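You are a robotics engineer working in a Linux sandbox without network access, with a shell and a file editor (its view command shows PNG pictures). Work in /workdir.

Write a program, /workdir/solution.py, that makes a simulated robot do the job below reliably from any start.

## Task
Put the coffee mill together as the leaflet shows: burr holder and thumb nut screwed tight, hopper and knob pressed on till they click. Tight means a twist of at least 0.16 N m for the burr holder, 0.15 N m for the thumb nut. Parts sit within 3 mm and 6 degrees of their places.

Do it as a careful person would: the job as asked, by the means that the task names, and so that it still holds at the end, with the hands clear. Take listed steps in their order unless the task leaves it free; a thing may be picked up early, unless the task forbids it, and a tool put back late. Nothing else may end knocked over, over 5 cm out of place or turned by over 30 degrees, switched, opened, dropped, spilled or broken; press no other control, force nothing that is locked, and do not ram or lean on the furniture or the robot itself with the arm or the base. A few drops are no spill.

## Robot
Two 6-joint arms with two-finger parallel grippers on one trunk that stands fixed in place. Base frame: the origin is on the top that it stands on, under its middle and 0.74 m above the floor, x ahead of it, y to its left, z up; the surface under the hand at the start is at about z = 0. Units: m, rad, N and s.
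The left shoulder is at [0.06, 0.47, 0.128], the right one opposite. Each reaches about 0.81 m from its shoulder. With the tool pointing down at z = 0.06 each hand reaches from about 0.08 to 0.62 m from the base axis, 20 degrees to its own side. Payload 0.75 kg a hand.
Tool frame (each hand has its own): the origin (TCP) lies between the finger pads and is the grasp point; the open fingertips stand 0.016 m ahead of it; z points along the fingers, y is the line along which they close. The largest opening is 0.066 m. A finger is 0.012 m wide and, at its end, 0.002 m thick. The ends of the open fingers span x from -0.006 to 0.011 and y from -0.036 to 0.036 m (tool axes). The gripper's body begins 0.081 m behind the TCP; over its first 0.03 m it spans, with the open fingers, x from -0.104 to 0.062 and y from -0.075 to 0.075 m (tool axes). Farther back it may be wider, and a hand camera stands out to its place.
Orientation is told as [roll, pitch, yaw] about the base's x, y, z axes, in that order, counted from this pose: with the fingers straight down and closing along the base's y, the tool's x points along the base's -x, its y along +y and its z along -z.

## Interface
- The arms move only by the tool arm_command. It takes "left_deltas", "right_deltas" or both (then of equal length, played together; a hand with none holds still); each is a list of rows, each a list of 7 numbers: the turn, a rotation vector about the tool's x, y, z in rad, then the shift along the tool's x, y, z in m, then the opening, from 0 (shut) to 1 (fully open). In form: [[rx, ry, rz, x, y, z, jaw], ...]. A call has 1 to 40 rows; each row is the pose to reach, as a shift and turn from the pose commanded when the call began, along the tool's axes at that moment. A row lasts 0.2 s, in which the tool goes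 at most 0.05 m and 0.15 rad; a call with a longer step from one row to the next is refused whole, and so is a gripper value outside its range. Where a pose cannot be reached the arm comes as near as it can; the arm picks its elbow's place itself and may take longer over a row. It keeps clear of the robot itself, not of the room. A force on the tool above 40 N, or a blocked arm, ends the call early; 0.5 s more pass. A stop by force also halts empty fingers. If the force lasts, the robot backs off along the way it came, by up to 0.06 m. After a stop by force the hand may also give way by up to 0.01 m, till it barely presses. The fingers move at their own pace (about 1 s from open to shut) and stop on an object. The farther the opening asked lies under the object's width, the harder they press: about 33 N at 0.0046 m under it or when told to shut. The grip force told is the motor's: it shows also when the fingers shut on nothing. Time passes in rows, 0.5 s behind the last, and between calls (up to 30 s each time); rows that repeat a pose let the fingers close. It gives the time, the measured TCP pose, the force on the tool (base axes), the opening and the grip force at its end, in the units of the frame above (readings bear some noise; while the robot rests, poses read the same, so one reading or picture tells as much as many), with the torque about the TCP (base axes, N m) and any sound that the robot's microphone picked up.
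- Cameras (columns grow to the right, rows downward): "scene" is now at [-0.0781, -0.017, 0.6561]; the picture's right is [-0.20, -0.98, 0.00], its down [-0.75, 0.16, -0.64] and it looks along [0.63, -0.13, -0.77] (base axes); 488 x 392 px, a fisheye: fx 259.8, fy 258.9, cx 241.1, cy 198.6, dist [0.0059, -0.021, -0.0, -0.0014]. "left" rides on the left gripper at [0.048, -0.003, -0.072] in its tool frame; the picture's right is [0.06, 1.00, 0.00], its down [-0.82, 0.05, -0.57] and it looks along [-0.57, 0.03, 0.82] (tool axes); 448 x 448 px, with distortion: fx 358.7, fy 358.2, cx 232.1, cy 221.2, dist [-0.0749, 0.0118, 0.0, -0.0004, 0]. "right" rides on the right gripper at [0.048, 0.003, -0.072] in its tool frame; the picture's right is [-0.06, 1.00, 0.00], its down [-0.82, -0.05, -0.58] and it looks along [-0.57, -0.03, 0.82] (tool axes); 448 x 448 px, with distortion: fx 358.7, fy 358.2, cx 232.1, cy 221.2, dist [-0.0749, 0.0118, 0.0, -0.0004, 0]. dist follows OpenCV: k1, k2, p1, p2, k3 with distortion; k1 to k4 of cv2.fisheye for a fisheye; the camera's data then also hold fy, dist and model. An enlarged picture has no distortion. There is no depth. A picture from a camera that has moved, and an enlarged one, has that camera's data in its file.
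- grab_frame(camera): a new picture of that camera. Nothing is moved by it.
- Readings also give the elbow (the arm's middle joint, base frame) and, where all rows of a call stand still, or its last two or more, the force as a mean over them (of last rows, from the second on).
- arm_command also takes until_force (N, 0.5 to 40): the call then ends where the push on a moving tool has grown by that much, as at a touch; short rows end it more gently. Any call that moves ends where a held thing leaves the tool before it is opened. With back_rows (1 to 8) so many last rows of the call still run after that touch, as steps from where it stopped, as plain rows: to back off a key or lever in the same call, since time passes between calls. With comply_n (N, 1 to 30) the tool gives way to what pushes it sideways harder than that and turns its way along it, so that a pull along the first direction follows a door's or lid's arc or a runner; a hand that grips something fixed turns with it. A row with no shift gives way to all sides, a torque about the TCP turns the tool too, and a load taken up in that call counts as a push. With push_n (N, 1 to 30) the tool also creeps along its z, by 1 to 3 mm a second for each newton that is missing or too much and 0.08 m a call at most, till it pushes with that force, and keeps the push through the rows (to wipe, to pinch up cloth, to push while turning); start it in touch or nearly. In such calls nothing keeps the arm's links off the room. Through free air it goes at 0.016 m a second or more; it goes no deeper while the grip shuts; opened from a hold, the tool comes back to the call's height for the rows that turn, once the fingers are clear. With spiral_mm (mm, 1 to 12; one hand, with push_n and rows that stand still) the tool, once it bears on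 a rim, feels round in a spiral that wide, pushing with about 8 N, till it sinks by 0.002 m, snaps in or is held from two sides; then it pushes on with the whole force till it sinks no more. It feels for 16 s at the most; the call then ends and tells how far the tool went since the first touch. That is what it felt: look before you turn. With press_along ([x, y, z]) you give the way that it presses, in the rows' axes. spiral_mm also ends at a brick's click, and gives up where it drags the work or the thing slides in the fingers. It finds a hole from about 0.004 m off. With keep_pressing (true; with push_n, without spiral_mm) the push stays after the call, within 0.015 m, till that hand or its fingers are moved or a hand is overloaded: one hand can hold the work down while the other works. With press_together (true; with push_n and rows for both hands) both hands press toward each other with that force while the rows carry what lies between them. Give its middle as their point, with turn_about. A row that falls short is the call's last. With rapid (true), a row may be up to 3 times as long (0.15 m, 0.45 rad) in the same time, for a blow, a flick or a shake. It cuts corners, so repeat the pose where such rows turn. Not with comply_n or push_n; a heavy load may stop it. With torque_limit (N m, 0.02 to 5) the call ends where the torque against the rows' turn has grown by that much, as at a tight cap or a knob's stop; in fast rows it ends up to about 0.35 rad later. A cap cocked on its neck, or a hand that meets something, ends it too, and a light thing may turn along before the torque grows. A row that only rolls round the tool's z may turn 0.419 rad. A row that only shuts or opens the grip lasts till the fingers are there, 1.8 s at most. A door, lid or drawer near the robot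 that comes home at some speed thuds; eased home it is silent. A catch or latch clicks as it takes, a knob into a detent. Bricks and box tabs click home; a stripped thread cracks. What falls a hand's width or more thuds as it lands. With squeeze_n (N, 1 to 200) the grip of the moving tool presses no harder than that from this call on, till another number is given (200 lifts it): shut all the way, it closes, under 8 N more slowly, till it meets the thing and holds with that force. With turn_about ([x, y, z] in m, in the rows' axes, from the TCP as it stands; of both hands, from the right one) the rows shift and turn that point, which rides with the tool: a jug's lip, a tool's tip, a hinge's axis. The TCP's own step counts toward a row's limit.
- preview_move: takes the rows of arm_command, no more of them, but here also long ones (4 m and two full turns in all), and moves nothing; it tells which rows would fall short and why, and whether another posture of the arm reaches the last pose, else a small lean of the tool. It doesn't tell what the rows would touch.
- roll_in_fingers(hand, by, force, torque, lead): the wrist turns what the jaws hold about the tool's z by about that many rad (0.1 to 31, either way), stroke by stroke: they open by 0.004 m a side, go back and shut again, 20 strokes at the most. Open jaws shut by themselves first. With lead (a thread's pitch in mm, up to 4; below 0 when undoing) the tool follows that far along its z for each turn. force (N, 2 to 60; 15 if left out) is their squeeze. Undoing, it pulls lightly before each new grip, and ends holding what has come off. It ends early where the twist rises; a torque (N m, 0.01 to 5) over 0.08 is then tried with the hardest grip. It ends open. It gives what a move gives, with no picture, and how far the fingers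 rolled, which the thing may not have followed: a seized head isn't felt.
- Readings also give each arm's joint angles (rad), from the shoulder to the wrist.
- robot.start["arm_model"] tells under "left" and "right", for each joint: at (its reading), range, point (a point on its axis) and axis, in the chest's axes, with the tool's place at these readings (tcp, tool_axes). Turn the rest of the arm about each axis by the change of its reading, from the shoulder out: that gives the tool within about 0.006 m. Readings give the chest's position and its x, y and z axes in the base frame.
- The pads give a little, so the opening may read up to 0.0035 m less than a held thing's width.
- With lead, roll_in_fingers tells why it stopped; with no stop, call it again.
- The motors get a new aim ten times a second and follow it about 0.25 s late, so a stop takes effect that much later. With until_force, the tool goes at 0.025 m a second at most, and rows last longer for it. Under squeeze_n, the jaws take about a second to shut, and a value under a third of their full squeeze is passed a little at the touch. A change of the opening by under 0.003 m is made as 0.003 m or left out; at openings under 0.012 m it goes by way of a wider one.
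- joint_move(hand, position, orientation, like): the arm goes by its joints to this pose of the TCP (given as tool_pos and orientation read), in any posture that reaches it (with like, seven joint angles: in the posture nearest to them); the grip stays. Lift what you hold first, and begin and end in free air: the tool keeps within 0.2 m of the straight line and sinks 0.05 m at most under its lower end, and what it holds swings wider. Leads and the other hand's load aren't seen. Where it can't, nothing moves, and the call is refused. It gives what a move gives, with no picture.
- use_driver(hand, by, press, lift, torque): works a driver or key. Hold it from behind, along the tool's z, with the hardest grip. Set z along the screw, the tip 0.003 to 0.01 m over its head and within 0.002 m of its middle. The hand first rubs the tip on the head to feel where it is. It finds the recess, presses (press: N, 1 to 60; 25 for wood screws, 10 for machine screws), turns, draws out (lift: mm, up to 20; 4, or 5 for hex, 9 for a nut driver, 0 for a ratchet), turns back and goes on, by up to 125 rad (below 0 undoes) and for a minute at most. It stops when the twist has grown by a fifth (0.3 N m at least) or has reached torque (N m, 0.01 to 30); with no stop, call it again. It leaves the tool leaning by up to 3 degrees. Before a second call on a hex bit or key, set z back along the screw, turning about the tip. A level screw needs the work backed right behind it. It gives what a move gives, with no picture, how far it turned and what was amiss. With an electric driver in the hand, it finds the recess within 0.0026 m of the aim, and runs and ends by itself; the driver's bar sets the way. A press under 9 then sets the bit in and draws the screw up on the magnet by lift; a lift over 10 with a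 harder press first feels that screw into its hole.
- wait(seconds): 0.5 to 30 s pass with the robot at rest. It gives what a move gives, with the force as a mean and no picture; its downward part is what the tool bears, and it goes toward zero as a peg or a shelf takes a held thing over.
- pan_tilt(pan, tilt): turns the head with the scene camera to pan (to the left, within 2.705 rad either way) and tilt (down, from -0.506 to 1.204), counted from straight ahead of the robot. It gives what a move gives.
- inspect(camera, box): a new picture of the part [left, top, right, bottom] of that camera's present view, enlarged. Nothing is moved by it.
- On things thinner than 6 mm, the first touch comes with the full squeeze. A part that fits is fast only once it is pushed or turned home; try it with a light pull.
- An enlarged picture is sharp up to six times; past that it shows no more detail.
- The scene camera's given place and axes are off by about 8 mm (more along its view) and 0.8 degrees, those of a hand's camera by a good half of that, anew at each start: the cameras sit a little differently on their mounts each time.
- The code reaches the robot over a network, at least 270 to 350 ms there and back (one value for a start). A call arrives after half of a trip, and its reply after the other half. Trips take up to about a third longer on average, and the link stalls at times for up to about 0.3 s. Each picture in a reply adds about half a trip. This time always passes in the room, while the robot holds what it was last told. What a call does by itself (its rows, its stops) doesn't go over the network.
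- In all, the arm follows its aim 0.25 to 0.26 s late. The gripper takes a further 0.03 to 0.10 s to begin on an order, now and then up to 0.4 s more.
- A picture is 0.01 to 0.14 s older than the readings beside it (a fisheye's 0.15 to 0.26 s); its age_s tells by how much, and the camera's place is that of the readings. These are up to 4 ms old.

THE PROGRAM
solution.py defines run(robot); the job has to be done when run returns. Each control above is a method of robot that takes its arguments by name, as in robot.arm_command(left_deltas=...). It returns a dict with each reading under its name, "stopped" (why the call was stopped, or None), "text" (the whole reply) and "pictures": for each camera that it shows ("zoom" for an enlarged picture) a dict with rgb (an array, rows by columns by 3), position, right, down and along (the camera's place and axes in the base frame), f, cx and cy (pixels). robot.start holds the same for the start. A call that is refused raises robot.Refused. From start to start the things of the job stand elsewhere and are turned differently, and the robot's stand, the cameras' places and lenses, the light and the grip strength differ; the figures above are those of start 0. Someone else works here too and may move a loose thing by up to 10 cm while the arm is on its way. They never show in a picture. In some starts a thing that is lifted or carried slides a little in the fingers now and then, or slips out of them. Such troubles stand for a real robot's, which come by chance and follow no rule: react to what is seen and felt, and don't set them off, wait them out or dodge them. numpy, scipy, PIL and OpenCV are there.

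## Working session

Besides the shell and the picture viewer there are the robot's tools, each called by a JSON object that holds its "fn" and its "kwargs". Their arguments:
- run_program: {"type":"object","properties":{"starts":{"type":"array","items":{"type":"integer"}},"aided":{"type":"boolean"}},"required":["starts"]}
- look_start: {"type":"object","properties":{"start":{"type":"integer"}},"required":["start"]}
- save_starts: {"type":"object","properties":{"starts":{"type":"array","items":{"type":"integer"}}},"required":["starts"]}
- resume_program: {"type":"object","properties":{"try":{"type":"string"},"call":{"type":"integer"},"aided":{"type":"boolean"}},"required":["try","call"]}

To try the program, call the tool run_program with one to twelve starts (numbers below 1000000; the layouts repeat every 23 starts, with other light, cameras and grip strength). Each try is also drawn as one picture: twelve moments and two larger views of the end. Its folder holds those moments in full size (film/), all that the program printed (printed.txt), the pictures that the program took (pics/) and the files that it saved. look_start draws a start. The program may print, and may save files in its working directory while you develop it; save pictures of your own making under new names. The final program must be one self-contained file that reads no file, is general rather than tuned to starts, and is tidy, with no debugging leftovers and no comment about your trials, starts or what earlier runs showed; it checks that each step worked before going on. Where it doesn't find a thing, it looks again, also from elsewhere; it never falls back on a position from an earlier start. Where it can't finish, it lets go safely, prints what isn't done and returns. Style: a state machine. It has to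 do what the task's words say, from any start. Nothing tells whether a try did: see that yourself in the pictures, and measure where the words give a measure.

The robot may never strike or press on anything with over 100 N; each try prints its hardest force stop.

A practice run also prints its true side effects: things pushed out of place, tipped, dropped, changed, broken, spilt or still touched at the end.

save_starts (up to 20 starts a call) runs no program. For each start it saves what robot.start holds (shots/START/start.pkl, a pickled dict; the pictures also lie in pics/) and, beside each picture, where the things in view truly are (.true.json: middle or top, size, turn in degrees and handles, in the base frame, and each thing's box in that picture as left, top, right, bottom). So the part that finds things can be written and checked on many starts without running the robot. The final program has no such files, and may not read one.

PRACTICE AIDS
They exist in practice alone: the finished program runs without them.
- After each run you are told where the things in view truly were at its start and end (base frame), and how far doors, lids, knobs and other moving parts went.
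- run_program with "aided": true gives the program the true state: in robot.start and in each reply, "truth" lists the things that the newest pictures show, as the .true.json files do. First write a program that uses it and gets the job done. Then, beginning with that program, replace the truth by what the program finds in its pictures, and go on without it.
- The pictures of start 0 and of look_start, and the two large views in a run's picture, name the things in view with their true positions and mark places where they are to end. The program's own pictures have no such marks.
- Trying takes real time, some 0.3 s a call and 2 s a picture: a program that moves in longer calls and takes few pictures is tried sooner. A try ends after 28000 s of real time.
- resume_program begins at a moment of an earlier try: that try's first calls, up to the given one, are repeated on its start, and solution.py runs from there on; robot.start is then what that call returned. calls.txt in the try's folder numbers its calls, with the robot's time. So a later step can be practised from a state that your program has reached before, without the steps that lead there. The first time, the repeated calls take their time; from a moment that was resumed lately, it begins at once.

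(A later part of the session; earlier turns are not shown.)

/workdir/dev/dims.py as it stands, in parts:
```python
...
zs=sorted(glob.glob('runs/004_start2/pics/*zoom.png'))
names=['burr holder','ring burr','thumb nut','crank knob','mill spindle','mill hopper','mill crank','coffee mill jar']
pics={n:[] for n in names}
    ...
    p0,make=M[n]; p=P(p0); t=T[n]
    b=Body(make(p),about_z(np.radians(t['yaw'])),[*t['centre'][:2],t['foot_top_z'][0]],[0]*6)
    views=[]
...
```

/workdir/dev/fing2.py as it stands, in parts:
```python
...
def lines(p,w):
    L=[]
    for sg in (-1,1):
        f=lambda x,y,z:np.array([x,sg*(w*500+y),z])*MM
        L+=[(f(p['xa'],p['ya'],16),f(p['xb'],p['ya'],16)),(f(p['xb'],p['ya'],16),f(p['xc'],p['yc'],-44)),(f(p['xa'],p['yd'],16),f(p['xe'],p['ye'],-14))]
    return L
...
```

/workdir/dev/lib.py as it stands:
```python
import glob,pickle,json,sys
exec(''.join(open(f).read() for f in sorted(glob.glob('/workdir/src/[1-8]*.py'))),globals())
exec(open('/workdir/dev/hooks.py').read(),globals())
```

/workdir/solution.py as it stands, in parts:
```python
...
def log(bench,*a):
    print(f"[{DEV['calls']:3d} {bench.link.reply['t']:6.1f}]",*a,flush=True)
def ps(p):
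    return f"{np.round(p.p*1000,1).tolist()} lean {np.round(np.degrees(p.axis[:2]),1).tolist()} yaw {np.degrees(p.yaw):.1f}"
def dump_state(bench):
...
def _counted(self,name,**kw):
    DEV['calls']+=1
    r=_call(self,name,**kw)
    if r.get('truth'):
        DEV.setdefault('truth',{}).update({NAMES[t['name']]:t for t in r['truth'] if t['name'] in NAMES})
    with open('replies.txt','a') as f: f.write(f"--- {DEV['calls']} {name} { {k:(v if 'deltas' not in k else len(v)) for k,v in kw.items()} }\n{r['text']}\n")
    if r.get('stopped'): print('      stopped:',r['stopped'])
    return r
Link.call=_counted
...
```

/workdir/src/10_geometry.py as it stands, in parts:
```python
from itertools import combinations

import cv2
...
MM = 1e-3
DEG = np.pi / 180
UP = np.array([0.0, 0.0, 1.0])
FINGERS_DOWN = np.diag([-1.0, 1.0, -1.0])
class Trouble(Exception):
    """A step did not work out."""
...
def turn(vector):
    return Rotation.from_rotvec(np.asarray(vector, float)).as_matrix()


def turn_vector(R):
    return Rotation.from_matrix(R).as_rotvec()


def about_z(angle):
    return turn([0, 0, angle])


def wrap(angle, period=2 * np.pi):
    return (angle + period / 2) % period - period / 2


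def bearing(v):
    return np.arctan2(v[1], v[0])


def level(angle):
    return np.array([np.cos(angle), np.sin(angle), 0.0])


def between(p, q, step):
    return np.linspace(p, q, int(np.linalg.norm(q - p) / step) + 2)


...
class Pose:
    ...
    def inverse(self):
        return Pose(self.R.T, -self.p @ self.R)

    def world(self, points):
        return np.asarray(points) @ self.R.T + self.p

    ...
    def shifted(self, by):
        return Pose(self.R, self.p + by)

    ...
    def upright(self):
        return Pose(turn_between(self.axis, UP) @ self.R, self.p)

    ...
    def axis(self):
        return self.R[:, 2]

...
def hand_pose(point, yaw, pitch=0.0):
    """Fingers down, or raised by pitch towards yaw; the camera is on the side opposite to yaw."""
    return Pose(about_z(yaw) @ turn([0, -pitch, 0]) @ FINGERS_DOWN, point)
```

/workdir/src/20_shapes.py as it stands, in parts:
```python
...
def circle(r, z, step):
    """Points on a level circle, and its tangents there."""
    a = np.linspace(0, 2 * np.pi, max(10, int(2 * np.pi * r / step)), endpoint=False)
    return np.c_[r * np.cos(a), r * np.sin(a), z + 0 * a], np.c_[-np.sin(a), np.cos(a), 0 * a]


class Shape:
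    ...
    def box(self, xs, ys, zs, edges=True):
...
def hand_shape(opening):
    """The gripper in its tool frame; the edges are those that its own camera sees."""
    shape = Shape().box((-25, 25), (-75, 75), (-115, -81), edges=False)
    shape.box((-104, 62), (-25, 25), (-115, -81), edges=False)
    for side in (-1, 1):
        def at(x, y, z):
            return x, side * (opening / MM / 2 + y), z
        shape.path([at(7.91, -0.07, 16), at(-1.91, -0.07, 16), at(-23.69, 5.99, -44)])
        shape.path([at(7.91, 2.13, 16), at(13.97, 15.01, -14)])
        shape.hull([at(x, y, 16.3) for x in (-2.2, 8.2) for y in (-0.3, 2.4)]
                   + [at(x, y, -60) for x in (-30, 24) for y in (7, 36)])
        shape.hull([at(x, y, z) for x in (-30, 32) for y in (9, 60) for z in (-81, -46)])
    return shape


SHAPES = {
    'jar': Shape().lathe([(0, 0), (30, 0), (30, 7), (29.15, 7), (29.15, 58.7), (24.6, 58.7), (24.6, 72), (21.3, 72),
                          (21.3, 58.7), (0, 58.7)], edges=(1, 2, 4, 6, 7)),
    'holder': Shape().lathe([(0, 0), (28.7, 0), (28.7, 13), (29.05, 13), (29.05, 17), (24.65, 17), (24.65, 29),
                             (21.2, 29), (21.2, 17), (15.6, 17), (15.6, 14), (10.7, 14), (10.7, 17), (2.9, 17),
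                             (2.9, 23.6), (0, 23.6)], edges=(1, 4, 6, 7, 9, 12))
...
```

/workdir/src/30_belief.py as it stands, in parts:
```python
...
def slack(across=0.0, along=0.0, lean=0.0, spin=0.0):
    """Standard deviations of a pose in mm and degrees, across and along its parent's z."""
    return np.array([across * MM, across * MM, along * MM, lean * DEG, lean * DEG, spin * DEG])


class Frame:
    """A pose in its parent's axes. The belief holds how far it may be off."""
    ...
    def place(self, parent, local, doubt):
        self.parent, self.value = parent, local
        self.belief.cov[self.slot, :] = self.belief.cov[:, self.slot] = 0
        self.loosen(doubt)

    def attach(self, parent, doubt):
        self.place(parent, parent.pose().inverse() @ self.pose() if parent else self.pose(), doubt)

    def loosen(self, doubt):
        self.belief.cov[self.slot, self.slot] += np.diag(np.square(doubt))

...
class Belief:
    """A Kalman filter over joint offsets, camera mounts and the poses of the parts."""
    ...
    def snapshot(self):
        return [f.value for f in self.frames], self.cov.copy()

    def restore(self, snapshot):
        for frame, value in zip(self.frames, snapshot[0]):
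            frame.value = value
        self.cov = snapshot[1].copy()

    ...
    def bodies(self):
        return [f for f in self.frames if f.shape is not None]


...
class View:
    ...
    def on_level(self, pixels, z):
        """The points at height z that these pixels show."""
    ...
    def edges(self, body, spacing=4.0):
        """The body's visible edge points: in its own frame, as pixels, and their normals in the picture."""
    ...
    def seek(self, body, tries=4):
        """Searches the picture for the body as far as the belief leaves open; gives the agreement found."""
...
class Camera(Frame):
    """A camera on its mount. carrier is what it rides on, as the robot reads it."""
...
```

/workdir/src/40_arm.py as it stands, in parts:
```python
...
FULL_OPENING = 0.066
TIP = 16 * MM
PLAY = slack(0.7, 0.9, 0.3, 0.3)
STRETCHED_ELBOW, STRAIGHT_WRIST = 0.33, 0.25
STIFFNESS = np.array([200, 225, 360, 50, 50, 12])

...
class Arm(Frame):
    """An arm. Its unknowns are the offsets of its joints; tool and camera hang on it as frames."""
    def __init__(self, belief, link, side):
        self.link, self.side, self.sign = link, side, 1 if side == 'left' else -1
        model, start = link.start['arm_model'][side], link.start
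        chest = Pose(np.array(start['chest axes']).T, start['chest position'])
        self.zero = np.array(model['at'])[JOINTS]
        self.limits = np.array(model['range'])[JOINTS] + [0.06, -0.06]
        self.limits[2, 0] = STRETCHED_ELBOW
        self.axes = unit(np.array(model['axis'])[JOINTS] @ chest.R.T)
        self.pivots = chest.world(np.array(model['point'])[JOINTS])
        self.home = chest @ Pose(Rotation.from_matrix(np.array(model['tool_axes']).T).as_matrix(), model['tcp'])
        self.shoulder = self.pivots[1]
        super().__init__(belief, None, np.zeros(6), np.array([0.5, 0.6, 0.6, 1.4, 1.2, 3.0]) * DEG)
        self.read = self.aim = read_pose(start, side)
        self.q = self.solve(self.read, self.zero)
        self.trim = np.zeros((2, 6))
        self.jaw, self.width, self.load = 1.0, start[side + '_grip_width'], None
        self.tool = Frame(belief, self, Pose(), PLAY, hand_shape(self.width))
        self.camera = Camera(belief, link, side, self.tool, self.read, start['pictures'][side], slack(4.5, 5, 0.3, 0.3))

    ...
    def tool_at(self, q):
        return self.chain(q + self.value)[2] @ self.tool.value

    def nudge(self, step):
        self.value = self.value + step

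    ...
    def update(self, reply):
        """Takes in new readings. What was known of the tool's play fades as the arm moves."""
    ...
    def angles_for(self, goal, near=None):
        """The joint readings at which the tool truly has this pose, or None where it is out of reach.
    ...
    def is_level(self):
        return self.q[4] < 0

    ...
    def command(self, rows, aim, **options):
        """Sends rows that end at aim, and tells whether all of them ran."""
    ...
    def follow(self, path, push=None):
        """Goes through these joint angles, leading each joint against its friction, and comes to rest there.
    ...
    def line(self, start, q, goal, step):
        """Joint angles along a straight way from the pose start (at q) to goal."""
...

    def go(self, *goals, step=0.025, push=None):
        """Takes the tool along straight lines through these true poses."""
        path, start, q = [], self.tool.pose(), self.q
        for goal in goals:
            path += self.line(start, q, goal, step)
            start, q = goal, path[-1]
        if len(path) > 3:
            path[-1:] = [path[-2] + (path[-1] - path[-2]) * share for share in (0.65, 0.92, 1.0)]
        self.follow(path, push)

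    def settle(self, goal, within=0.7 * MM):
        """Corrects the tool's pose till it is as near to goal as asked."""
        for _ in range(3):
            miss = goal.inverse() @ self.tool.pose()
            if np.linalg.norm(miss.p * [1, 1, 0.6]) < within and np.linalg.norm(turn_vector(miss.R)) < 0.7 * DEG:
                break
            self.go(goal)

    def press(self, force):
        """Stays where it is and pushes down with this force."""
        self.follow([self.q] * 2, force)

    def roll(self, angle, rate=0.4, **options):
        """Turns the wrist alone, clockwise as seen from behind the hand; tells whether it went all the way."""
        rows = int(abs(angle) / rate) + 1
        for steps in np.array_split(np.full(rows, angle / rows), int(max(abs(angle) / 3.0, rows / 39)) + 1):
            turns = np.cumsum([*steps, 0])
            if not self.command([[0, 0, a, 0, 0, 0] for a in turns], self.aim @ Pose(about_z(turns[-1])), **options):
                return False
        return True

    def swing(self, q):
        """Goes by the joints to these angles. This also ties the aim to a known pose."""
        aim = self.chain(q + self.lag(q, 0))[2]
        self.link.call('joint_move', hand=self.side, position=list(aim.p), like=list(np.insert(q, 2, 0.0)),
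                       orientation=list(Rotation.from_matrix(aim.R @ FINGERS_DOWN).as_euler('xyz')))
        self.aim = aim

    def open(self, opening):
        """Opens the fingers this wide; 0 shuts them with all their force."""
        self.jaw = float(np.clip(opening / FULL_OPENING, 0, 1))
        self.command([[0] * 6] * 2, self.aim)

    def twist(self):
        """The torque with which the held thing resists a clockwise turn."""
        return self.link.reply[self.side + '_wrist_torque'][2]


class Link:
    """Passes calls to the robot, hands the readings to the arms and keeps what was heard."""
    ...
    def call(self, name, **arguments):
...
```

View /tmp/m.png

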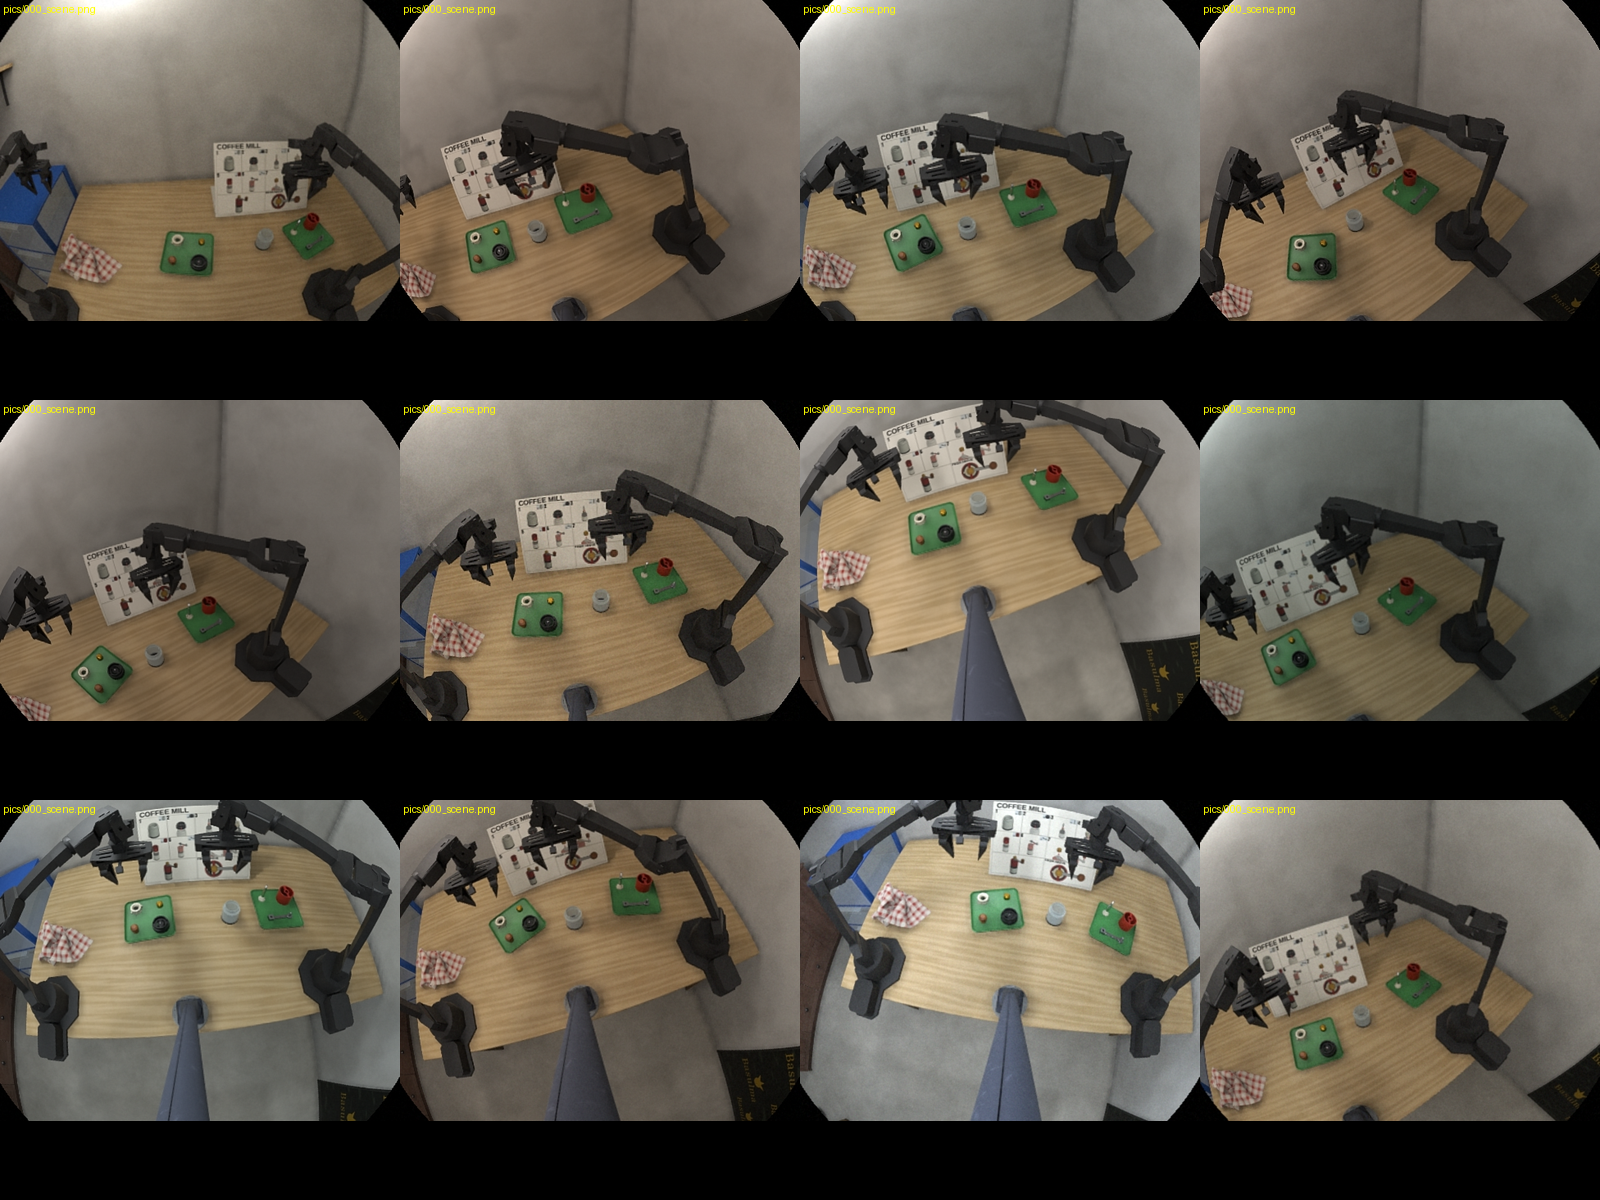

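```bash
cd /workdir; rm src/60_bench.py
python3 - <<'E'
import re
p='/workdir/src/10_geometry.py'; s=open(p).read()
s=s.replace("from itertools import combinations\n","from dataclasses import dataclass\nfrom enum import Enum\nfrom itertools import combinations\n")
s=s.replace('''    return Pose(about_z(yaw) @ turn([0, -pitch, 0]) @ FINGERS_DOWN, point)
''','''    return Pose(about_z(yaw) @ turn([0, -pitch, 0]) @ FINGERS_DOWN, point)


def level_pose(point, yaw, roll):
    """Fingers level and pointing towards yaw; without roll they close sideways and the camera is below."""
    return hand_pose(point, yaw, np.pi / 2) @ Pose(about_z(roll))
''')
open(p,'w').write(s)
p='/workdir/src/20_shapes.py'; s=open(p).read()
s=s.replace("    shape.box((-104, 62), (-25, 25), (-115, -81), edges=False)\n","    shape.box((-104, 62), (-25, 25), (-115, -81), edges=False).box((-30, 30), (-30, 30), (-200, -115), edges=False)\n")
open(p,'w').write(s)
p='/workdir/src/40_arm.py'; s=open(p).read()
s=s.replace('''    def go(self, *goals, step=0.025, push=None):
        """Takes the tool along straight lines through these true poses."""
        path, start, q = [], self.tool.pose(), self.q
        for goal in goals:
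            path += self.line(start, q, goal, step)
            start, q = goal, path[-1]
        if len(path) > 3:
            path[-1:] = [path[-2] + (path[-1] - path[-2]) * share for share in (0.65, 0.92, 1.0)]
        self.follow(path, push)
''','''    def path(self, goals, step):
        """Joint angles along straight lines through these true poses, easing in at the end."""
        path, start, q = [], self.tool.pose(), self.q
        for goal in goals:
            path += self.line(start, q, goal, step)
            start, q = goal, path[-1]
        if len(path) > 3:
            path[-1:] = [path[-2] + (path[-1] - path[-2]) * share for share in (0.65, 0.92, 1.0)]
        return path

    def go(self, goal, step=0.015, push=None):
        self.follow(self.path([goal], step), push)
''')
s=s.replace('''    def roll(self, angle, rate=0.4, **options):
        """Turns the wrist alone, clockwise as seen from behind the hand; tells whether it went all the way."""
        rows = int(abs(angle) / rate) + 1
        for steps in np.array_split(np.full(rows, angle / rows), int(max(abs(angle) / 3.0, rows / 39)) + 1):
            turns = np.cumsum([*steps, 0])
            if not self.command([[0, 0, a, 0, 0, 0] for a in turns], self.aim @ Pose(about_z(turns[-1])), **options):
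                return False
        return True
''','''    def roll(self, angle, rate=0.4, limit=None):
        """Turns the wrist alone, clockwise as seen from behind; tells whether it got there within the torque limit."""
        rows, options = int(abs(angle) / rate) + 1, {'torque_limit': limit} if limit else {}
        for steps in np.array_split(np.full(rows, angle / rows), int(max(abs(angle) / 3.0, rows / 38)) + 1):
            turns = np.cumsum([*steps, 0])
            whole = self.command([[0, 0, a, 0, 0, 0] for a in turns], self.aim @ Pose(about_z(turns[-1])), **options)
            if not whole or limit and np.sign(angle) * self.twist() > limit:
                return False
        return True

    def roll_left(self, way):
        """How far the wrist can still turn clockwise (way 1) or back (way -1)."""
        return ROLL_RANGE + way * self.q[5]
''')
s=s.replace("STRETCHED_ELBOW, STRAIGHT_WRIST = 0.33, 0.25\n","STRETCHED_ELBOW, STRAIGHT_WRIST, ROLL_RANGE = 0.33, 0.25, 2.88\n")
open(p,'w').write(s)
E
cat > src/50_bench.py <<'E'
# ---------------------------------------------------------------- parts

@dataclass
class Spec:
    """How a part is held and where it goes, in mm and degrees. Heights on the base are those of the part's foot."""
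    tips: float  # height of the fingertips on the part
    width: float  # between the pads when it is held
    opening: float  # of the fingers on their way to it
    base: str  # the part that it goes on
    marks: tuple  # the parts to see it against
    gates: tuple  # heights at which it has to be lined up
    rest: float  # height when it is put on
    seat: float  # height when it is fastened
    skew: float = 90  # how far the grip may be turned from the part's x
    key: float = 0  # it fits every so many degrees (0: any way round)
    x: float = 0  # of its place on the base
    sag: float = 4  # how far it may lean before it is fastened


SPECS = {
    'jar': Spec(63, 48.5, 66, '', (), (2,), 0, 0),
    'holder': Spec(18.5, 48.6, 66, 'jar', ('jar',), (72,), 65, 59, skew=50),
    'spindle': Spec(40, 9.5, 36, 'holder', ('holder',), (29,), 17, 17),
    'ring': Spec(13.5, 38.4, 54, 'holder', ('holder', 'spindle'), (100, 29), 17, 17, skew=35, key=180),
    'hopper': Spec(30, 57.8, 66, 'holder', ('holder', 'spindle'), (100, 58, 33), 18.3, 17.2),
    'crank': Spec(3, 17.9, 40, 'spindle', ('hopper', 'spindle'), (83, 70), 58, 58, skew=0, key=90, sag=12),
    'nut': Spec(3.5, 22.6, 38, 'spindle', ('hopper', 'crank', 'spindle'), (83,), 76, 70, sag=6),
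    'knob': Spec(17, 26.6, 48, 'crank', ('crank',), (26,), 10, 6.3, x=79.6, sag=6),
}


class Part(Frame):
    """A part of the mill. It hangs on nothing while it lies about, else on a tool or on its base."""

    def __init__(self, belief, name, base):
        super().__init__(belief, None, Pose(), slack())
        self.name, self.spec, self.base, self.taken_at, self.fitted = name, SPECS[name], base, None, False
        self.width, self.height = self.spec.width * MM, SHAPES[name].cloud[:, 2].max()

    def found(self, pose, doubt):
        self.shape = SHAPES[self.name]
        self.place(None, pose, doubt)

    def forget(self):
        self.shape = None
        self.place(None, self.pose(), slack())

    def cloud(self):
        return self.pose().world(SHAPES[self.name].cloud)

    def shake(self, share=1.0):
        """Allows for how it may have shifted since the last look."""
        if self.parent is None or self.fitted and self.name == 'jar':
            self.loosen(share * slack(0.3, 0, 0, 0.5))
        elif self.fitted:
            self.loosen(share * (slack(0.05, 0, 0.15, 0.7) if self.name in ('spindle', 'crank') else slack(spin=0.3)))
        else:
            self.loosen(share * slack(0.25, 0.3, 0.4, 0.5))

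    def seating(self):
        """Its pose over its place on the base."""
        return (self.base.pose().inverse() @ self.pose()).shifted([-self.spec.x * MM, 0, 0])

    def over_place(self, height, spin):
        return self.base.pose() @ Pose(about_z(spin), (self.spec.x * MM, 0, height))

    def grip(self, spin, pitch=0.0, aside=0.0):
        """The tool's pose on the part; aside shifts the pads along the tool's x."""
        middle = (self.spec.tips + 4 + 5 * np.sin(pitch)) * MM * UP
        return hand_pose(middle, spin, pitch) @ Pose(p=(-aside, 0, 4 * MM - TIP))

    def may_grip(self, spin):
        return abs(wrap(spin, np.pi)) <= self.spec.skew * DEG + 1e-6


# ------------------------------------------------------ handling the parts

LEAST_AGREEMENT = 0.5
WORK_AREA_DEPTH = 0.48


class Bench:
    """Two arms, the belief about the parts, and the ways to look at, take and carry them."""

    def __init__(self, robot):
        self.link, self.belief = Link(robot), Belief()
        self.arms = self.link.arms = [Arm(self.belief, self.link, side) for side in ('left', 'right')]
        self.spot, self.parts = Frame(self.belief, None, Pose(), slack()), {}
        for name, spec in SPECS.items():
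            self.parts[name] = Part(self.belief, name, self.parts.get(spec.base, self.spot))
        self.rims = np.zeros((0, 3))

    def other(self, arm):
        return self.arms[arm is self.arms[0]]

    def loose_parts(self):
        return [part for part in self.parts.values() if part.parent is None]

    # Looking

    def confirm(self, view, part, shares=(0, 10)):
        """Fits the part to the picture, if need be allowing that it and its supports have moved."""
        for share in shares:
            before, moved = self.belief.snapshot(), part
            while isinstance(moved, Part):
                moved.shake(share)
                moved = moved.parent
            score = view.seek(part)
            dev_score(part, score)  #DEV
            if score >= LEAST_AGREEMENT:
                return True
            self.belief.restore(before)
        return False

    def study(self, arm, parts, margin=6 * MM):
        """Looks at these parts with the arm's camera and corrects the belief; gives those that were seen."""
        view = arm.camera.look(np.vstack([part.cloud() for part in parts]), margin)
        for part in self.parts.values():
            part.shake()
        seen = [part for part in parts if self.confirm(view, part)]
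        dev_view(self, view, parts)  #DEV
        return seen

    def calibrate_camera(self, arm):
        """Finds where the camera sits on the hand, from the fingers in its picture."""
        view, start, results = arm.camera.look(), self.belief.snapshot(), []
        for depth in (0, 8 * MM, -8 * MM, 15 * MM, -15 * MM):
            arm.camera.nudge(np.r_[depth * arm.camera.nominal.axis, 0, 0, 0])
            results.append((view.seek(arm.tool, tries=6), self.belief.snapshot()))
            dev_score(arm.tool, results[-1][0])  #DEV
            self.belief.restore(start)
            if results[-1][0] > 0.93:
                break
        score, best = max(results, key=lambda result: result[0])
        if score < LEAST_AGREEMENT:
            raise Trouble(f'the {arm.side} camera does not show its fingers')
        self.belief.restore(best)
        dev_view(self, view, [arm.tool])  #DEV

    def looking_pose(self, arm, point, yaw, down, distance):
        """The tool's pose at which the camera looks at point, towards yaw and so far below the horizon."""
        tilt = np.arcsin(-arm.camera.nominal.axis[0])
        R = hand_pose(point, yaw, np.pi / 2 - down - tilt).R
        return self.within_reach(arm, Pose(R, point - R @ arm.camera.value.world([0, 0, distance])))

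    # Moving

    def obstacles(self, *skipped):
        clouds = [body.pose().world(body.shape.cloud) for body in self.belief.bodies() if body not in skipped]
        return np.vstack([self.rims, *clouds])

    def moving_cloud(self, arm):
        """The hand and its load, in the tool's frame."""
        load = [arm.load.value.world(arm.load.shape.cloud)] if arm.load else []
        return np.vstack([arm.tool.shape.cloud[::2], *load])

    def within_reach(self, arm, pose):
        """The pose, drawn towards the arm's shoulder as far as it has to be."""
        inwards = level(bearing(arm.shoulder - pose.p))
        for back in np.arange(0, 0.2, 0.005):
            if all(arm.angles_for(pose.shifted((back - spare) * inwards)) is not None for spare in (3 * MM, 0)):
                return pose.shifted(back * inwards)
        raise Trouble(f'the {arm.side} hand cannot get near {np.round(pose.p, 3)}')

    def travel(self, arm, goal):
        """Takes the tool to goal by the lowest arch that keeps clear of the parts and the other hand."""
        start, cloud, others = arm.tool.pose(), self.moving_cloud(arm), cKDTree(self.obstacles(arm.tool, arm.load))
        if np.linalg.norm(goal.p - start.p) < 3 * MM and np.allclose(goal.R, start.R, atol=0.02):
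            return

        def gap(pose):
            return min(0.03, others.query(pose.world(cloud), distance_upper_bound=0.03)[0].min())

        ends, ways = [(end.p, gap(end) - 3 * MM) for end in (start, goal)], []
        for height in max(start.p[2], goal.p[2]) + np.arange(0, 0.13, 0.025):
            try:
                corners = [self.within_reach(arm, end.shifted((height - end.p[2]) * UP))
                           for end in (start, goal) if end.p[2] < height - 8 * MM]
            except Trouble:
                continue
            path = arm.path([*corners, goal], 0.03)
            spare = min(gap(pose) - min(0.025, *(room + 0.2 * np.linalg.norm(pose.p - p) for p, room in ends))
                        for pose in map(arm.tool_at, path))
            ways.append((spare, path))
            if spare > 0:
                break
        spare, path = max(ways, key=lambda way: way[0], default=(-1, None))
        dev_log(self, 'travel', arm.side, len(ways), round(spare * 1000, 1), ps(goal))  #DEV
        if spare < -12 * MM:
            raise Trouble(f'the {arm.side} hand has no free way to {np.round(goal.p, 3)}')
        arm.follow(path)

    def withdraw(self, arm):
        """Draws the hand straight out from among the parts."""
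        tool, others = arm.tool.pose(), self.obstacles(arm.load, *(a.tool for a in self.arms))
        near = others[np.linalg.norm((others - tool.p)[:, :2], axis=1) < 0.05]
        if len(near) and arm.is_level():
            arm.go(tool.shifted(-0.055 * tool.axis), push=0)
        elif len(near):
            rise = near[:, 2].max() + 14 * MM - tool.world(self.moving_cloud(arm))[:, 2].min()
            if rise > 3 * MM:
                arm.go(self.within_reach(arm, tool.shifted(rise * UP)), step=0.01, push=0)

    def move(self, arm, goal):
        """Travels to goal; a change between a level and a downward hand is made beside the work."""
        if arm.is_level() != (goal.axis[2] > -0.4):
            yaw = -50 * DEG * arm.sign
            stages = [hand_pose(arm.shoulder * [1, 1, 0] + 0.27 * level(yaw) + 0.22 * UP, yaw, 35 * DEG),
                      level_pose(arm.shoulder * [1, 1, 0] + 0.34 * level(yaw) + 0.2 * UP, yaw, 0)]
            here, there = stages[::-1] if arm.is_level() else stages
            self.travel(arm, here)
            arm.swing(arm.angles_for(there))
        self.travel(arm, goal)

    def rest(self, arm):
        self.move(arm, hand_pose((0.32, 0.3 * arm.sign, 0.25), -0.6 * arm.sign))

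    def watch(self, arm):
        """Takes the hand to where its camera sees the mill from the side."""
        arm.jaw, middle = 1.0, self.spot.pose().p + 0.1 * UP
        self.move(arm, self.looking_pose(arm, middle, bearing(middle - arm.shoulder), 20 * DEG, 0.27))

    # Taking and letting go

    def plan_grip(self, part):
        """The arm, and its tool's pose on the part, that take it with room to spare and within reach."""
        pose, cloud = part.pose().upright(), hand_shape(part.spec.opening * MM).cloud
        others = cKDTree(self.obstacles(part, *(arm.tool for arm in self.arms)))
        rise, options = max(0.025, part.height - part.spec.tips * MM + 8 * MM), []
        for spin in filter(part.may_grip, np.arange(0, 360, 15) * DEG):
            for pitch in np.array([0, 15, 30]) * DEG:
                grip = part.grip(spin, pitch, 2 * MM)
                points = (pose @ grip).world(cloud)
                gap = min(others.query(points + z * UP, distance_upper_bound=0.02)[0].min() for z in (0, rise / 2))
                cost = (max(0, 15 * MM - gap) / (4 * MM)) ** 2 + pitch / (12 * DEG)
                cost += max(0, points[:, 0].max() - WORK_AREA_DEPTH) / 0.02
                for arm in self.arms if gap > 4.5 * MM else ():
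                    out = (pose.p - arm.shoulder)[:2]
                    turned = abs(wrap(pose.yaw + spin - bearing(out)))
                    options.append((cost + 0.3 * turned + np.linalg.norm(out) / 0.08, arm, grip))
        for _, arm, grip in sorted(options, key=lambda option: option[0]):
            spare = 8 * MM * level(bearing(pose.p - arm.shoulder))
            angles = [arm.angles_for((pose @ grip).shifted(shift)) for shift in (0, rise * UP + spare)]
            if all(q is not None and abs(q[5]) < ROLL_RANGE for q in angles):
                return arm, grip
        raise Trouble(f'no hand can take the {part.name}')

    def over_part(self, part, grip, clear):
        """The tool's pose above its grip on the part, the fingertips this far over the part's top."""
        return (part.pose().upright() @ grip).shifted((part.height - part.spec.tips * MM + clear) * UP)

    def take(self, arm, part, grip):
        """From above the part: lines the fingers up, lowers them round it and shuts them."""
        arm.go(self.over_part(part, grip, 6 * MM))
        for _ in range(3):
            if not self.study(arm, [part]):
                raise Trouble(f'the {part.name} is not under the {arm.side} hand')
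            goal = self.over_part(part, grip, 6 * MM)
            if np.linalg.norm((goal.p - arm.tool.pose().p)[:2]) < 1.5 * MM:
                break
            arm.go(goal)
        arm.go(part.pose().upright() @ grip, step=0.008)
        self.shut_on(arm, part, grip)

    def shut_on(self, arm, part, grip):
        self.study(arm, [part])
        arm.settle(part.pose().upright() @ grip)
        dev_miss(self, arm, part.pose().upright() @ grip, 'grip')  #DEV
        arm.open(0)
        dev_log(self, 'width', part.name, arm.width, self.link.reply[arm.side + '_gripper_force'])  #DEV
        if abs(arm.width - part.width) > 2.5 * MM:
            arm.open(part.spec.opening * MM)
            raise Trouble(f'the {arm.side} hand has missed the {part.name}')
        part.attach(arm.tool, slack(1, 0.5, 0.8, 2))
        arm.load, part.fitted = part, False

    def let_go(self, arm, base, opening=None):
        """Takes the strain off the held part and opens the fingers; from now on it hangs on base."""
        part = arm.load
        arm.press(0)
        arm.load = None
        part.attach(base, slack(0.7, 0.7, 0.7, 2))
        arm.open(opening or part.spec.opening * MM)


E
cat > src/60_finder.py <<'E'
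# ------------------------------------------------------ finding the parts

TRAY_FLOOR, TRAY_RIM, TRAY_AREA = 4 * MM, 12 * MM, 0.18 ** 2


class Finder:
    """Finds the trays and the loose parts, with the head's camera or a hand's."""

    def __init__(self, bench):
        self.bench, self.belief, self.head, self.outlines = bench, bench.belief, None, []

    def aim_head(self):
        link = self.bench.link
        link.call('pan_tilt', pan=-0.2, tilt=1.0)
        picture = link.call('grab_frame', camera='scene')['pictures']['scene']
        self.head = Camera(self.belief, link, 'scene', None, Pose(), picture, slack(8, 10, 0.8, 0.8))

    def find_trays(self):
        view = self.head.look()
        red, green, blue = np.moveaxis(view.smooth, 2, 0)
        mask = (green > 1.2 * red + 3) & (green > 1.15 * blue + 3)
        self.outlines = []
        for contour in cv2.findContours(mask.astype(np.uint8), cv2.RETR_EXTERNAL, cv2.CHAIN_APPROX_NONE)[0]:
            pixels = cv2.convexHull(contour)[:, 0].astype(float)
            area = cv2.contourArea(view.on_level(pixels, TRAY_RIM)[:, :2].astype(np.float32))
            if 0.6 * TRAY_AREA < area < 1.5 * TRAY_AREA:
                self.outlines.append((view, pixels))
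        dev_view(self.bench, view, [])  #DEV

    def trays(self):
        """The corners of each tray's rim."""
        boxes = [cv2.boxPoints(cv2.minAreaRect(view.on_level(pixels, TRAY_RIM)[:, :2].astype(np.float32)))
                 for view, pixels in self.outlines]
        return [np.c_[box, np.full(4, TRAY_RIM)] for box in boxes]

    def rims(self):
        """Points along the outer and the inner edge of the trays' rims."""
        squares = [tray.mean(0) + share * (tray - tray.mean(0)) for tray in self.trays() for share in (1, 0.94)]
        return np.vstack([np.zeros((0, 3))] + [between(s[i - 1], s[i], 4 * MM) for s in squares for i in range(4)])

    def floor(self, point):
        inside = any(cv2.pointPolygonTest(tray[:, :2].astype(np.float32), tuple(point[:2]), False) > 0
                     for tray in self.trays())
        return TRAY_FLOOR if inside else 0.0

    def survey(self):
        """Looks the work area over, tile by tile, with the head's camera."""
        for y in (0.15, -0.1, -0.35):
            corners = np.array([(x, y + dy, z) for x in (0.2, 0.46) for dy in (-0.17, 0.17) for z in (0, 0.05)])
            self.review(self.head.look(corners))

    def review(self, view):
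        pass


E
cat > src/70_job.py <<'E'
# --------------------------------------------------------------- the job

@dataclass
class Thread:
    pitch: float  # mm
    push: float  # N, while it runs
    hold: float  # N, while it is tightened; this keeps the jar from turning on the table
    twist: float  # N m to be read at the wrist, whose own friction takes a share
    opening: float  # mm, between the strokes


THREADS = {'holder': Thread(4, 13, 20, 0.26, 62), 'nut': Thread(1, 2, 2, 0.23, 36)}
STOP_TWIST = 0.2
MOST_SETBACKS = 8
PIN = np.array([SPECS['knob'].x * MM, 0, 0])
State = Enum('State', 'START SEARCH CALIBRATE PREPARE PICK INSERT CHECK FASTEN RECOVER FINISH GIVE_UP END')


class Job:
    """The state machine. Each state is a method that gives the next state or raises Trouble."""

    def __init__(self, robot):
        self.bench = Bench(robot)
        self.finder, self.link, self.parts = Finder(self.bench), self.bench.link, self.bench.parts
        self.to_do, self.uncalibrated = list(self.parts.values()), list(self.bench.arms)
        self.worker, self.helper = self.bench.arms
        self.state, self.failed, self.setbacks, self.grip, self.fastened = State.START, None, 0, None, False

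    @property
    def part(self):
        return self.to_do[0]

    def run(self):
        while self.state is not State.END:
            dev_state(self)  #DEV
            try:
                self.state = getattr(self, self.state.name.lower())()
            except Trouble as trouble:
                print(f'{self.state.name.lower()}: {trouble}')
                dev_log(self.bench, 'TROUBLE', trouble)  #DEV
                self.setbacks += 1
                if self.state is State.GIVE_UP:
                    return
                if self.state is not State.RECOVER:
                    self.failed = self.state
                self.state = State.RECOVER if self.setbacks <= MOST_SETBACKS else State.GIVE_UP

    # States

    def start(self):
        """Takes the hands out of the head's view and finds the trays."""
        for arm in self.bench.arms:
            arm.swing(arm.q)
        for arm in self.bench.arms:
            self.bench.rest(arm)
        if self.finder.head is None:
            self.finder.aim_head()
        self.finder.find_trays()
        return State.SEARCH

    def search(self):
        """Finds the loose parts."""
        for arm in self.bench.arms:
            self.bench.rest(arm)
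        self.finder.survey()
        if self.part.shape is None:
            raise Trouble(f'the {self.part.name} is nowhere to be seen')
        return State.CALIBRATE if self.uncalibrated else State.PREPARE

    def calibrate(self):
        """Learns where each hand and its camera truly are, then picks the place to build the mill."""
        bench = self.bench
        while self.uncalibrated:
            arm = self.uncalibrated[0]
            bench.calibrate_camera(arm)
            known = [part for part in bench.loose_parts() if part.shape]
            nearest = min(known, key=lambda part: np.linalg.norm(part.pose().p - arm.shoulder)).pose().p
            group = [part for part in known if np.linalg.norm(part.pose().p - nearest) < 0.16]
            group.sort(key=lambda part: -part.width)
            middle = np.mean([part.pose().p for part in group], 0)
            for aside, down in ((0, 70), (-70, 60), (70, 60)):
                yaw = bearing(middle - arm.shoulder) + aside * DEG
                bench.travel(arm, bench.looking_pose(arm, middle, yaw, down * DEG, 0.26))
                if not bench.study(arm, group, 0.03):
                    raise Trouble(f'the {arm.side} camera shows none of the parts')
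            bench.rest(arm)
            self.uncalibrated.pop(0)
        bench.rims = self.finder.rims()
        others = cKDTree(bench.obstacles(*(arm.tool for arm in bench.arms))[:, :2])
        spots = np.array([(x, y, 0) for x in (160, 155, 150, 145) for y in range(-30, 31, 10)]) * MM
        cost = np.linalg.norm(spots - (0.16, 0, 0), axis=1) + 5 * np.maximum(0.04 - others.query(spots[:, :2])[0], 0)
        bench.spot.place(None, Pose(p=spots[cost.argmin()]), slack())
        return State.PREPARE

    def prepare(self):
        """Chooses the hand for the part; the other one watches. Nut and knob need the crank where it can get at it."""
        bench, part = self.bench, self.part
        if part.shape is None:
            return State.SEARCH
        self.worker, self.grip = bench.plan_grip(part)
        self.helper, self.fastened = bench.other(self.worker), False
        bench.watch(self.helper)
        if part.name == 'nut' and part.parent is None:
            self.aim_crank(self.parts['crank'], bearing(self.helper.shoulder - self.parts['jar'].pose().p))
        elif part.name == 'knob' and part.parent is None:
            self.aim_crank(self.parts['nut'], 0.0)
        return State.PICK

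    def pick(self):
        """Goes over the part, makes sure that nothing has been moved, and takes it."""
        bench, arm, part = self.bench, self.worker, self.part
        before = [(loose, loose.pose().p) for loose in bench.loose_parts() if loose.shape]
        arm.jaw = part.spec.opening * MM / FULL_OPENING
        bench.move(arm, bench.within_reach(arm, bench.over_part(part, self.grip, 0.04)))
        self.finder.review(arm.camera.look())
        if any(loose.shape is None for loose, _ in before):
            return State.SEARCH
        if any(np.linalg.norm(loose.pose().p - p) > 8 * MM for loose, p in before):
            return State.PREPARE
        part.taken_at = part.pose() if part.parent is None else part.taken_at
        bench.take(arm, part, self.grip)
        bench.study(arm, [part])
        return State.INSERT

    def insert(self):
        """Carries the part to the mill, lines it up with both cameras and lowers it into its place."""
        bench, arm, part, spec = self.bench, self.worker, self.part, self.part.spec
        bench.withdraw(arm)
        spin = self.choose_spin()
        bench.travel(arm, self.holding(spec.gates[0] * MM + 14 * MM, spin))
        part.loosen(slack(2, 2, 4, 4))
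        if part.name == 'crank':
            part.base.loosen(slack(spin=15))
        if not self.look():
            raise Trouble(f'the {part.name} is not to be seen in the {arm.side} hand')
        self.link.heard = ''
        for gate in spec.gates:
            self.line_up((gate + 3) * MM, spin)
            if gate != spec.gates[-1]:
                self.lower((gate - 3) * MM, spin)
        for height in between(np.array(spec.gates[-1] + 3.0), np.array(spec.rest - 0.5), 5.5)[1:]:
            self.lower(height * MM, spin)
        bench.let_go(arm, part.base)
        part.loosen(slack(0, 1, spec.sag / 3))
        bench.withdraw(arm)
        return State.CHECK

    def check(self):
        """Looks how the part sits, and decides whether to take it again, fasten it or go on."""
        part, spec = self.part, self.part.spec
        if part.parent is not part.base:
            return State.PREPARE
        if not self.look():
            part.forget()
            raise Trouble(f'the {part.name} is not on the mill')
        seating, done = part.seating(), self.fastened or spec.rest == spec.seat
        over = seating.p[2] - (spec.seat if done else spec.rest) * MM
        aside = np.linalg.norm(seating.p[:2]) > (0.03 if part.name == 'jar' else 2.5 * MM)
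        dev_log(self.bench, 'SEATING', part.name, done, ps(seating))  #DEV
        if self.fastened and over > 1.5 * MM:
            self.fastened = False
            raise Trouble(f'the {part.name} stands {over / MM:.1f} mm over its seat')
        if aside or over > 2.5 * MM or seating.lean > spec.sag * DEG:
            self.setbacks += 1
            return State.PREPARE if self.setbacks <= MOST_SETBACKS else State.GIVE_UP
        if not done:
            return State.FASTEN
        self.note_fitted(self.to_do.pop(0))
        self.setbacks, self.fastened = 0, False
        return State.PREPARE if self.to_do else State.FINISH

    def fasten(self):
        {'holder': self.screw, 'hopper': self.press_hopper, 'nut': self.screw_nut, 'knob': self.pinch_knob}[
            self.part.name]()
        self.fastened = True
        return State.CHECK

    def recover(self):
        """Frees the hands after a setback; only a part on its way to the mill stays in the fingers."""
        for arm in (self.worker, self.helper):
            if arm.load and self.failed is not State.INSERT:
                self.bench.let_go(arm, arm.load.base)
            elif not arm.load:
                arm.open(FULL_OPENING if arm.is_level() else max(arm.width, self.part.spec.opening * MM))
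            self.bench.withdraw(arm)
        if self.uncalibrated:
            return State.START
        if not self.to_do:
            return State.FINISH
        return State.INSERT if self.worker.load else State.CHECK

    def finish(self):
        """Takes the hands away and has a last look at the whole mill."""
        outer = [self.parts[name] for name in ('hopper', 'holder', 'jar', 'crank', 'nut', 'knob')]
        seen = set()
        for arm in (self.helper, self.worker):
            self.bench.watch(arm)
            seen.update(self.bench.study(arm, outer))
        for arm in self.bench.arms:
            self.bench.rest(arm)
        missing = [part.name for part in outer if part not in seen]
        print(f'Not seen in place at the end: {", ".join(missing)}' if missing else 'The mill is put together.')
        return State.END

    def give_up(self):
        """Says what is left to do, puts a held part back and takes the hands away."""
        print('Not done:', ', '.join(part.name for part in self.to_do) or 'the last look')
        bench, arm = self.bench, self.worker
        if arm.load and self.failed is State.INSERT:
            goal = arm.load.taken_at @ arm.load.value.inverse()
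            bench.withdraw(arm)
            bench.travel(arm, bench.within_reach(arm, goal.shifted(0.04 * UP)))
            arm.go(goal, step=0.008, push=0)
        if arm.load:
            bench.let_go(arm, None)
        for arm in (self.worker, self.helper):
            bench.withdraw(arm)
            bench.rest(arm)
        return State.END

    # Putting a part on

    def look(self, arms=None):
        """Looks at the part and at what it goes on; tells whether the part was seen."""
        parts = [self.parts[name] for name in self.part.spec.marks] + [self.part]
        return any([self.part in self.bench.study(arm, parts) for arm in arms or (self.helper, self.worker)])

    def holding(self, height, spin):
        """The tool's pose that holds the part at this height over its place."""
        return self.part.over_place(height, spin) @ self.part.value.inverse()

    def choose_spin(self):
        """The part's turn on its base at which the hand's camera looks across the helper's view."""
        spec, arm = self.part.spec, self.worker
        spins = np.arange(0, 360, spec.key or 15) * DEG
        for spin in sorted(spins, key=lambda s: self.holding(0, s).R[0, 0]):
            angles = [arm.angles_for(self.holding(height * MM, spin)) for height in (spec.gates[0] + 16, spec.seat)]
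            if all(q is not None and abs(q[5]) < ROLL_RANGE - 0.2 for q in angles):
                return spin
        raise Trouble(f'the {arm.side} hand cannot bring the {self.part.name} to the mill')

    def line_up(self, height, spin):
        for attempt in range(6):
            self.worker.go(self.holding(height, spin), step=0.01)
            self.look()
            seating = self.part.seating()
            dev_log(self.bench, 'line_up', round(height / MM), ps(seating), 'want', round(spin / DEG))  #DEV
            error = max(np.linalg.norm(seating.p[:2]) / (0.45 * MM), seating.lean / (1.2 * DEG),
                        abs(wrap(seating.yaw - spin)) / (2 * DEG) * bool(self.part.spec.key))
            if error < 1 + 0.25 * attempt:
                return
        raise Trouble(f'the {self.part.name} will not line up')

    def lower(self, height, spin):
        self.worker.go(self.holding(height, spin), step=0.003, push=0)
        self.look([self.helper])
        dev_log(self.bench, 'lower', round(height / MM, 1), ps(self.part.seating()), dev_force(self.bench, self.worker))  #DEV
        if self.part.seating().p[2] > height + 4 * MM:
            raise Trouble(f'the {self.part.name} does not go in')

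    def note_fitted(self, part):
        """A fitted part sits true on its base; only the jar may stand anywhere, and the crank sags at first."""
        seating = part.seating()
        across = seating.p * [1, 1, 0] if part.name == 'jar' else [part.spec.x * MM, 0, 0]
        axes = seating.R if part.name == 'crank' else seating.upright().R
        doubt = slack(2, 0.1, 0.1) if part.name == 'jar' else slack(0.25, 0.25, 0.3, 3)
        part.place(part.base, Pose(axes, across + part.spec.seat * MM * UP), doubt)
        part.fitted = True

    # Fastening

    def grip_for_turning(self, part, angle):
        """The grip on a part of the mill from which the wrist can best turn it clockwise by angle."""
        arm, pose = self.worker, part.pose().upright()
        spins = filter(part.may_grip, np.arange(0, 360, 5) * DEG)
        options = [(arm.angles_for(pose @ grip), grip) for grip in map(part.grip, spins)]
        options = [(q[5], grip) for q, grip in options if q is not None and abs(q[5]) < ROLL_RANGE]
        if not options:
            raise Trouble(f'the {arm.side} hand cannot reach the {part.name}')
        return min(options, key=lambda option: abs(option[0] - angle / 2))

    def take_on_mill(self, part, grip):
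        self.worker.jaw = part.spec.opening * MM / FULL_OPENING
        self.bench.move(self.worker, self.bench.over_part(part, grip, 0.02))
        self.bench.take(self.worker, part, grip)

    def aim_crank(self, handle, heading):
        """Turns the spindle, by the crank's hub or by the nut, till the crank points this way."""
        bench, arm, crank, spindle = self.bench, self.worker, self.parts['crank'], self.parts['spindle']
        for _ in range(3):
            angle = wrap(crank.pose().yaw - heading)
            if abs(angle) < 7 * DEG:
                return
            self.take_on_mill(handle, self.grip_for_turning(handle, angle)[1])
            handle.attach(spindle, slack(0.3, 0.3, 2, 2))
            before = arm.q[5]
            arm.roll(np.clip(angle, -arm.roll_left(-1), arm.roll_left(1)), 0.15, 0.12)
            spindle.nudge([0, 0, 0, 0, 0, arm.q[5] - before])
            spindle.loosen(slack(0, 0, 1, 3))
            bench.let_go(arm, spindle)
            self.note_fitted(handle)
            crank.loosen(slack(0, 0.3, 2))
            bench.withdraw(arm)
            for eye in (self.helper, arm):
                bench.study(eye, [self.parts['hopper'], crank])
        raise Trouble('the crank does not turn')

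    def screw(self):
        """Screws the part down stroke by stroke till the twist rises at its seat, and tightens it."""
        bench, arm, part, thread = self.bench, self.worker, self.part, THREADS[self.part.name]
        self.take_on_mill(part, self.grip_for_turning(part, 2 * ROLL_RANGE)[1])
        for _ in range(int((part.spec.rest - part.spec.seat) / thread.pitch) + 6):
            turns_left = (part.seating().p[2] / MM - part.spec.seat) / thread.pitch
            arm.press(thread.push)
            free = arm.roll(arm.roll_left(1) - 0.1, 0.3 if turns_left > 2 else 0.1, STOP_TWIST)
            self.parts['jar'].loosen(slack(1))
            self.parts['spindle'].shake(5)
            self.look()
            dev_log(bench, 'stroke', free, round(turns_left, 2), ps(part.seating()), dev_force(bench, arm), arm.q[5])  #DEV
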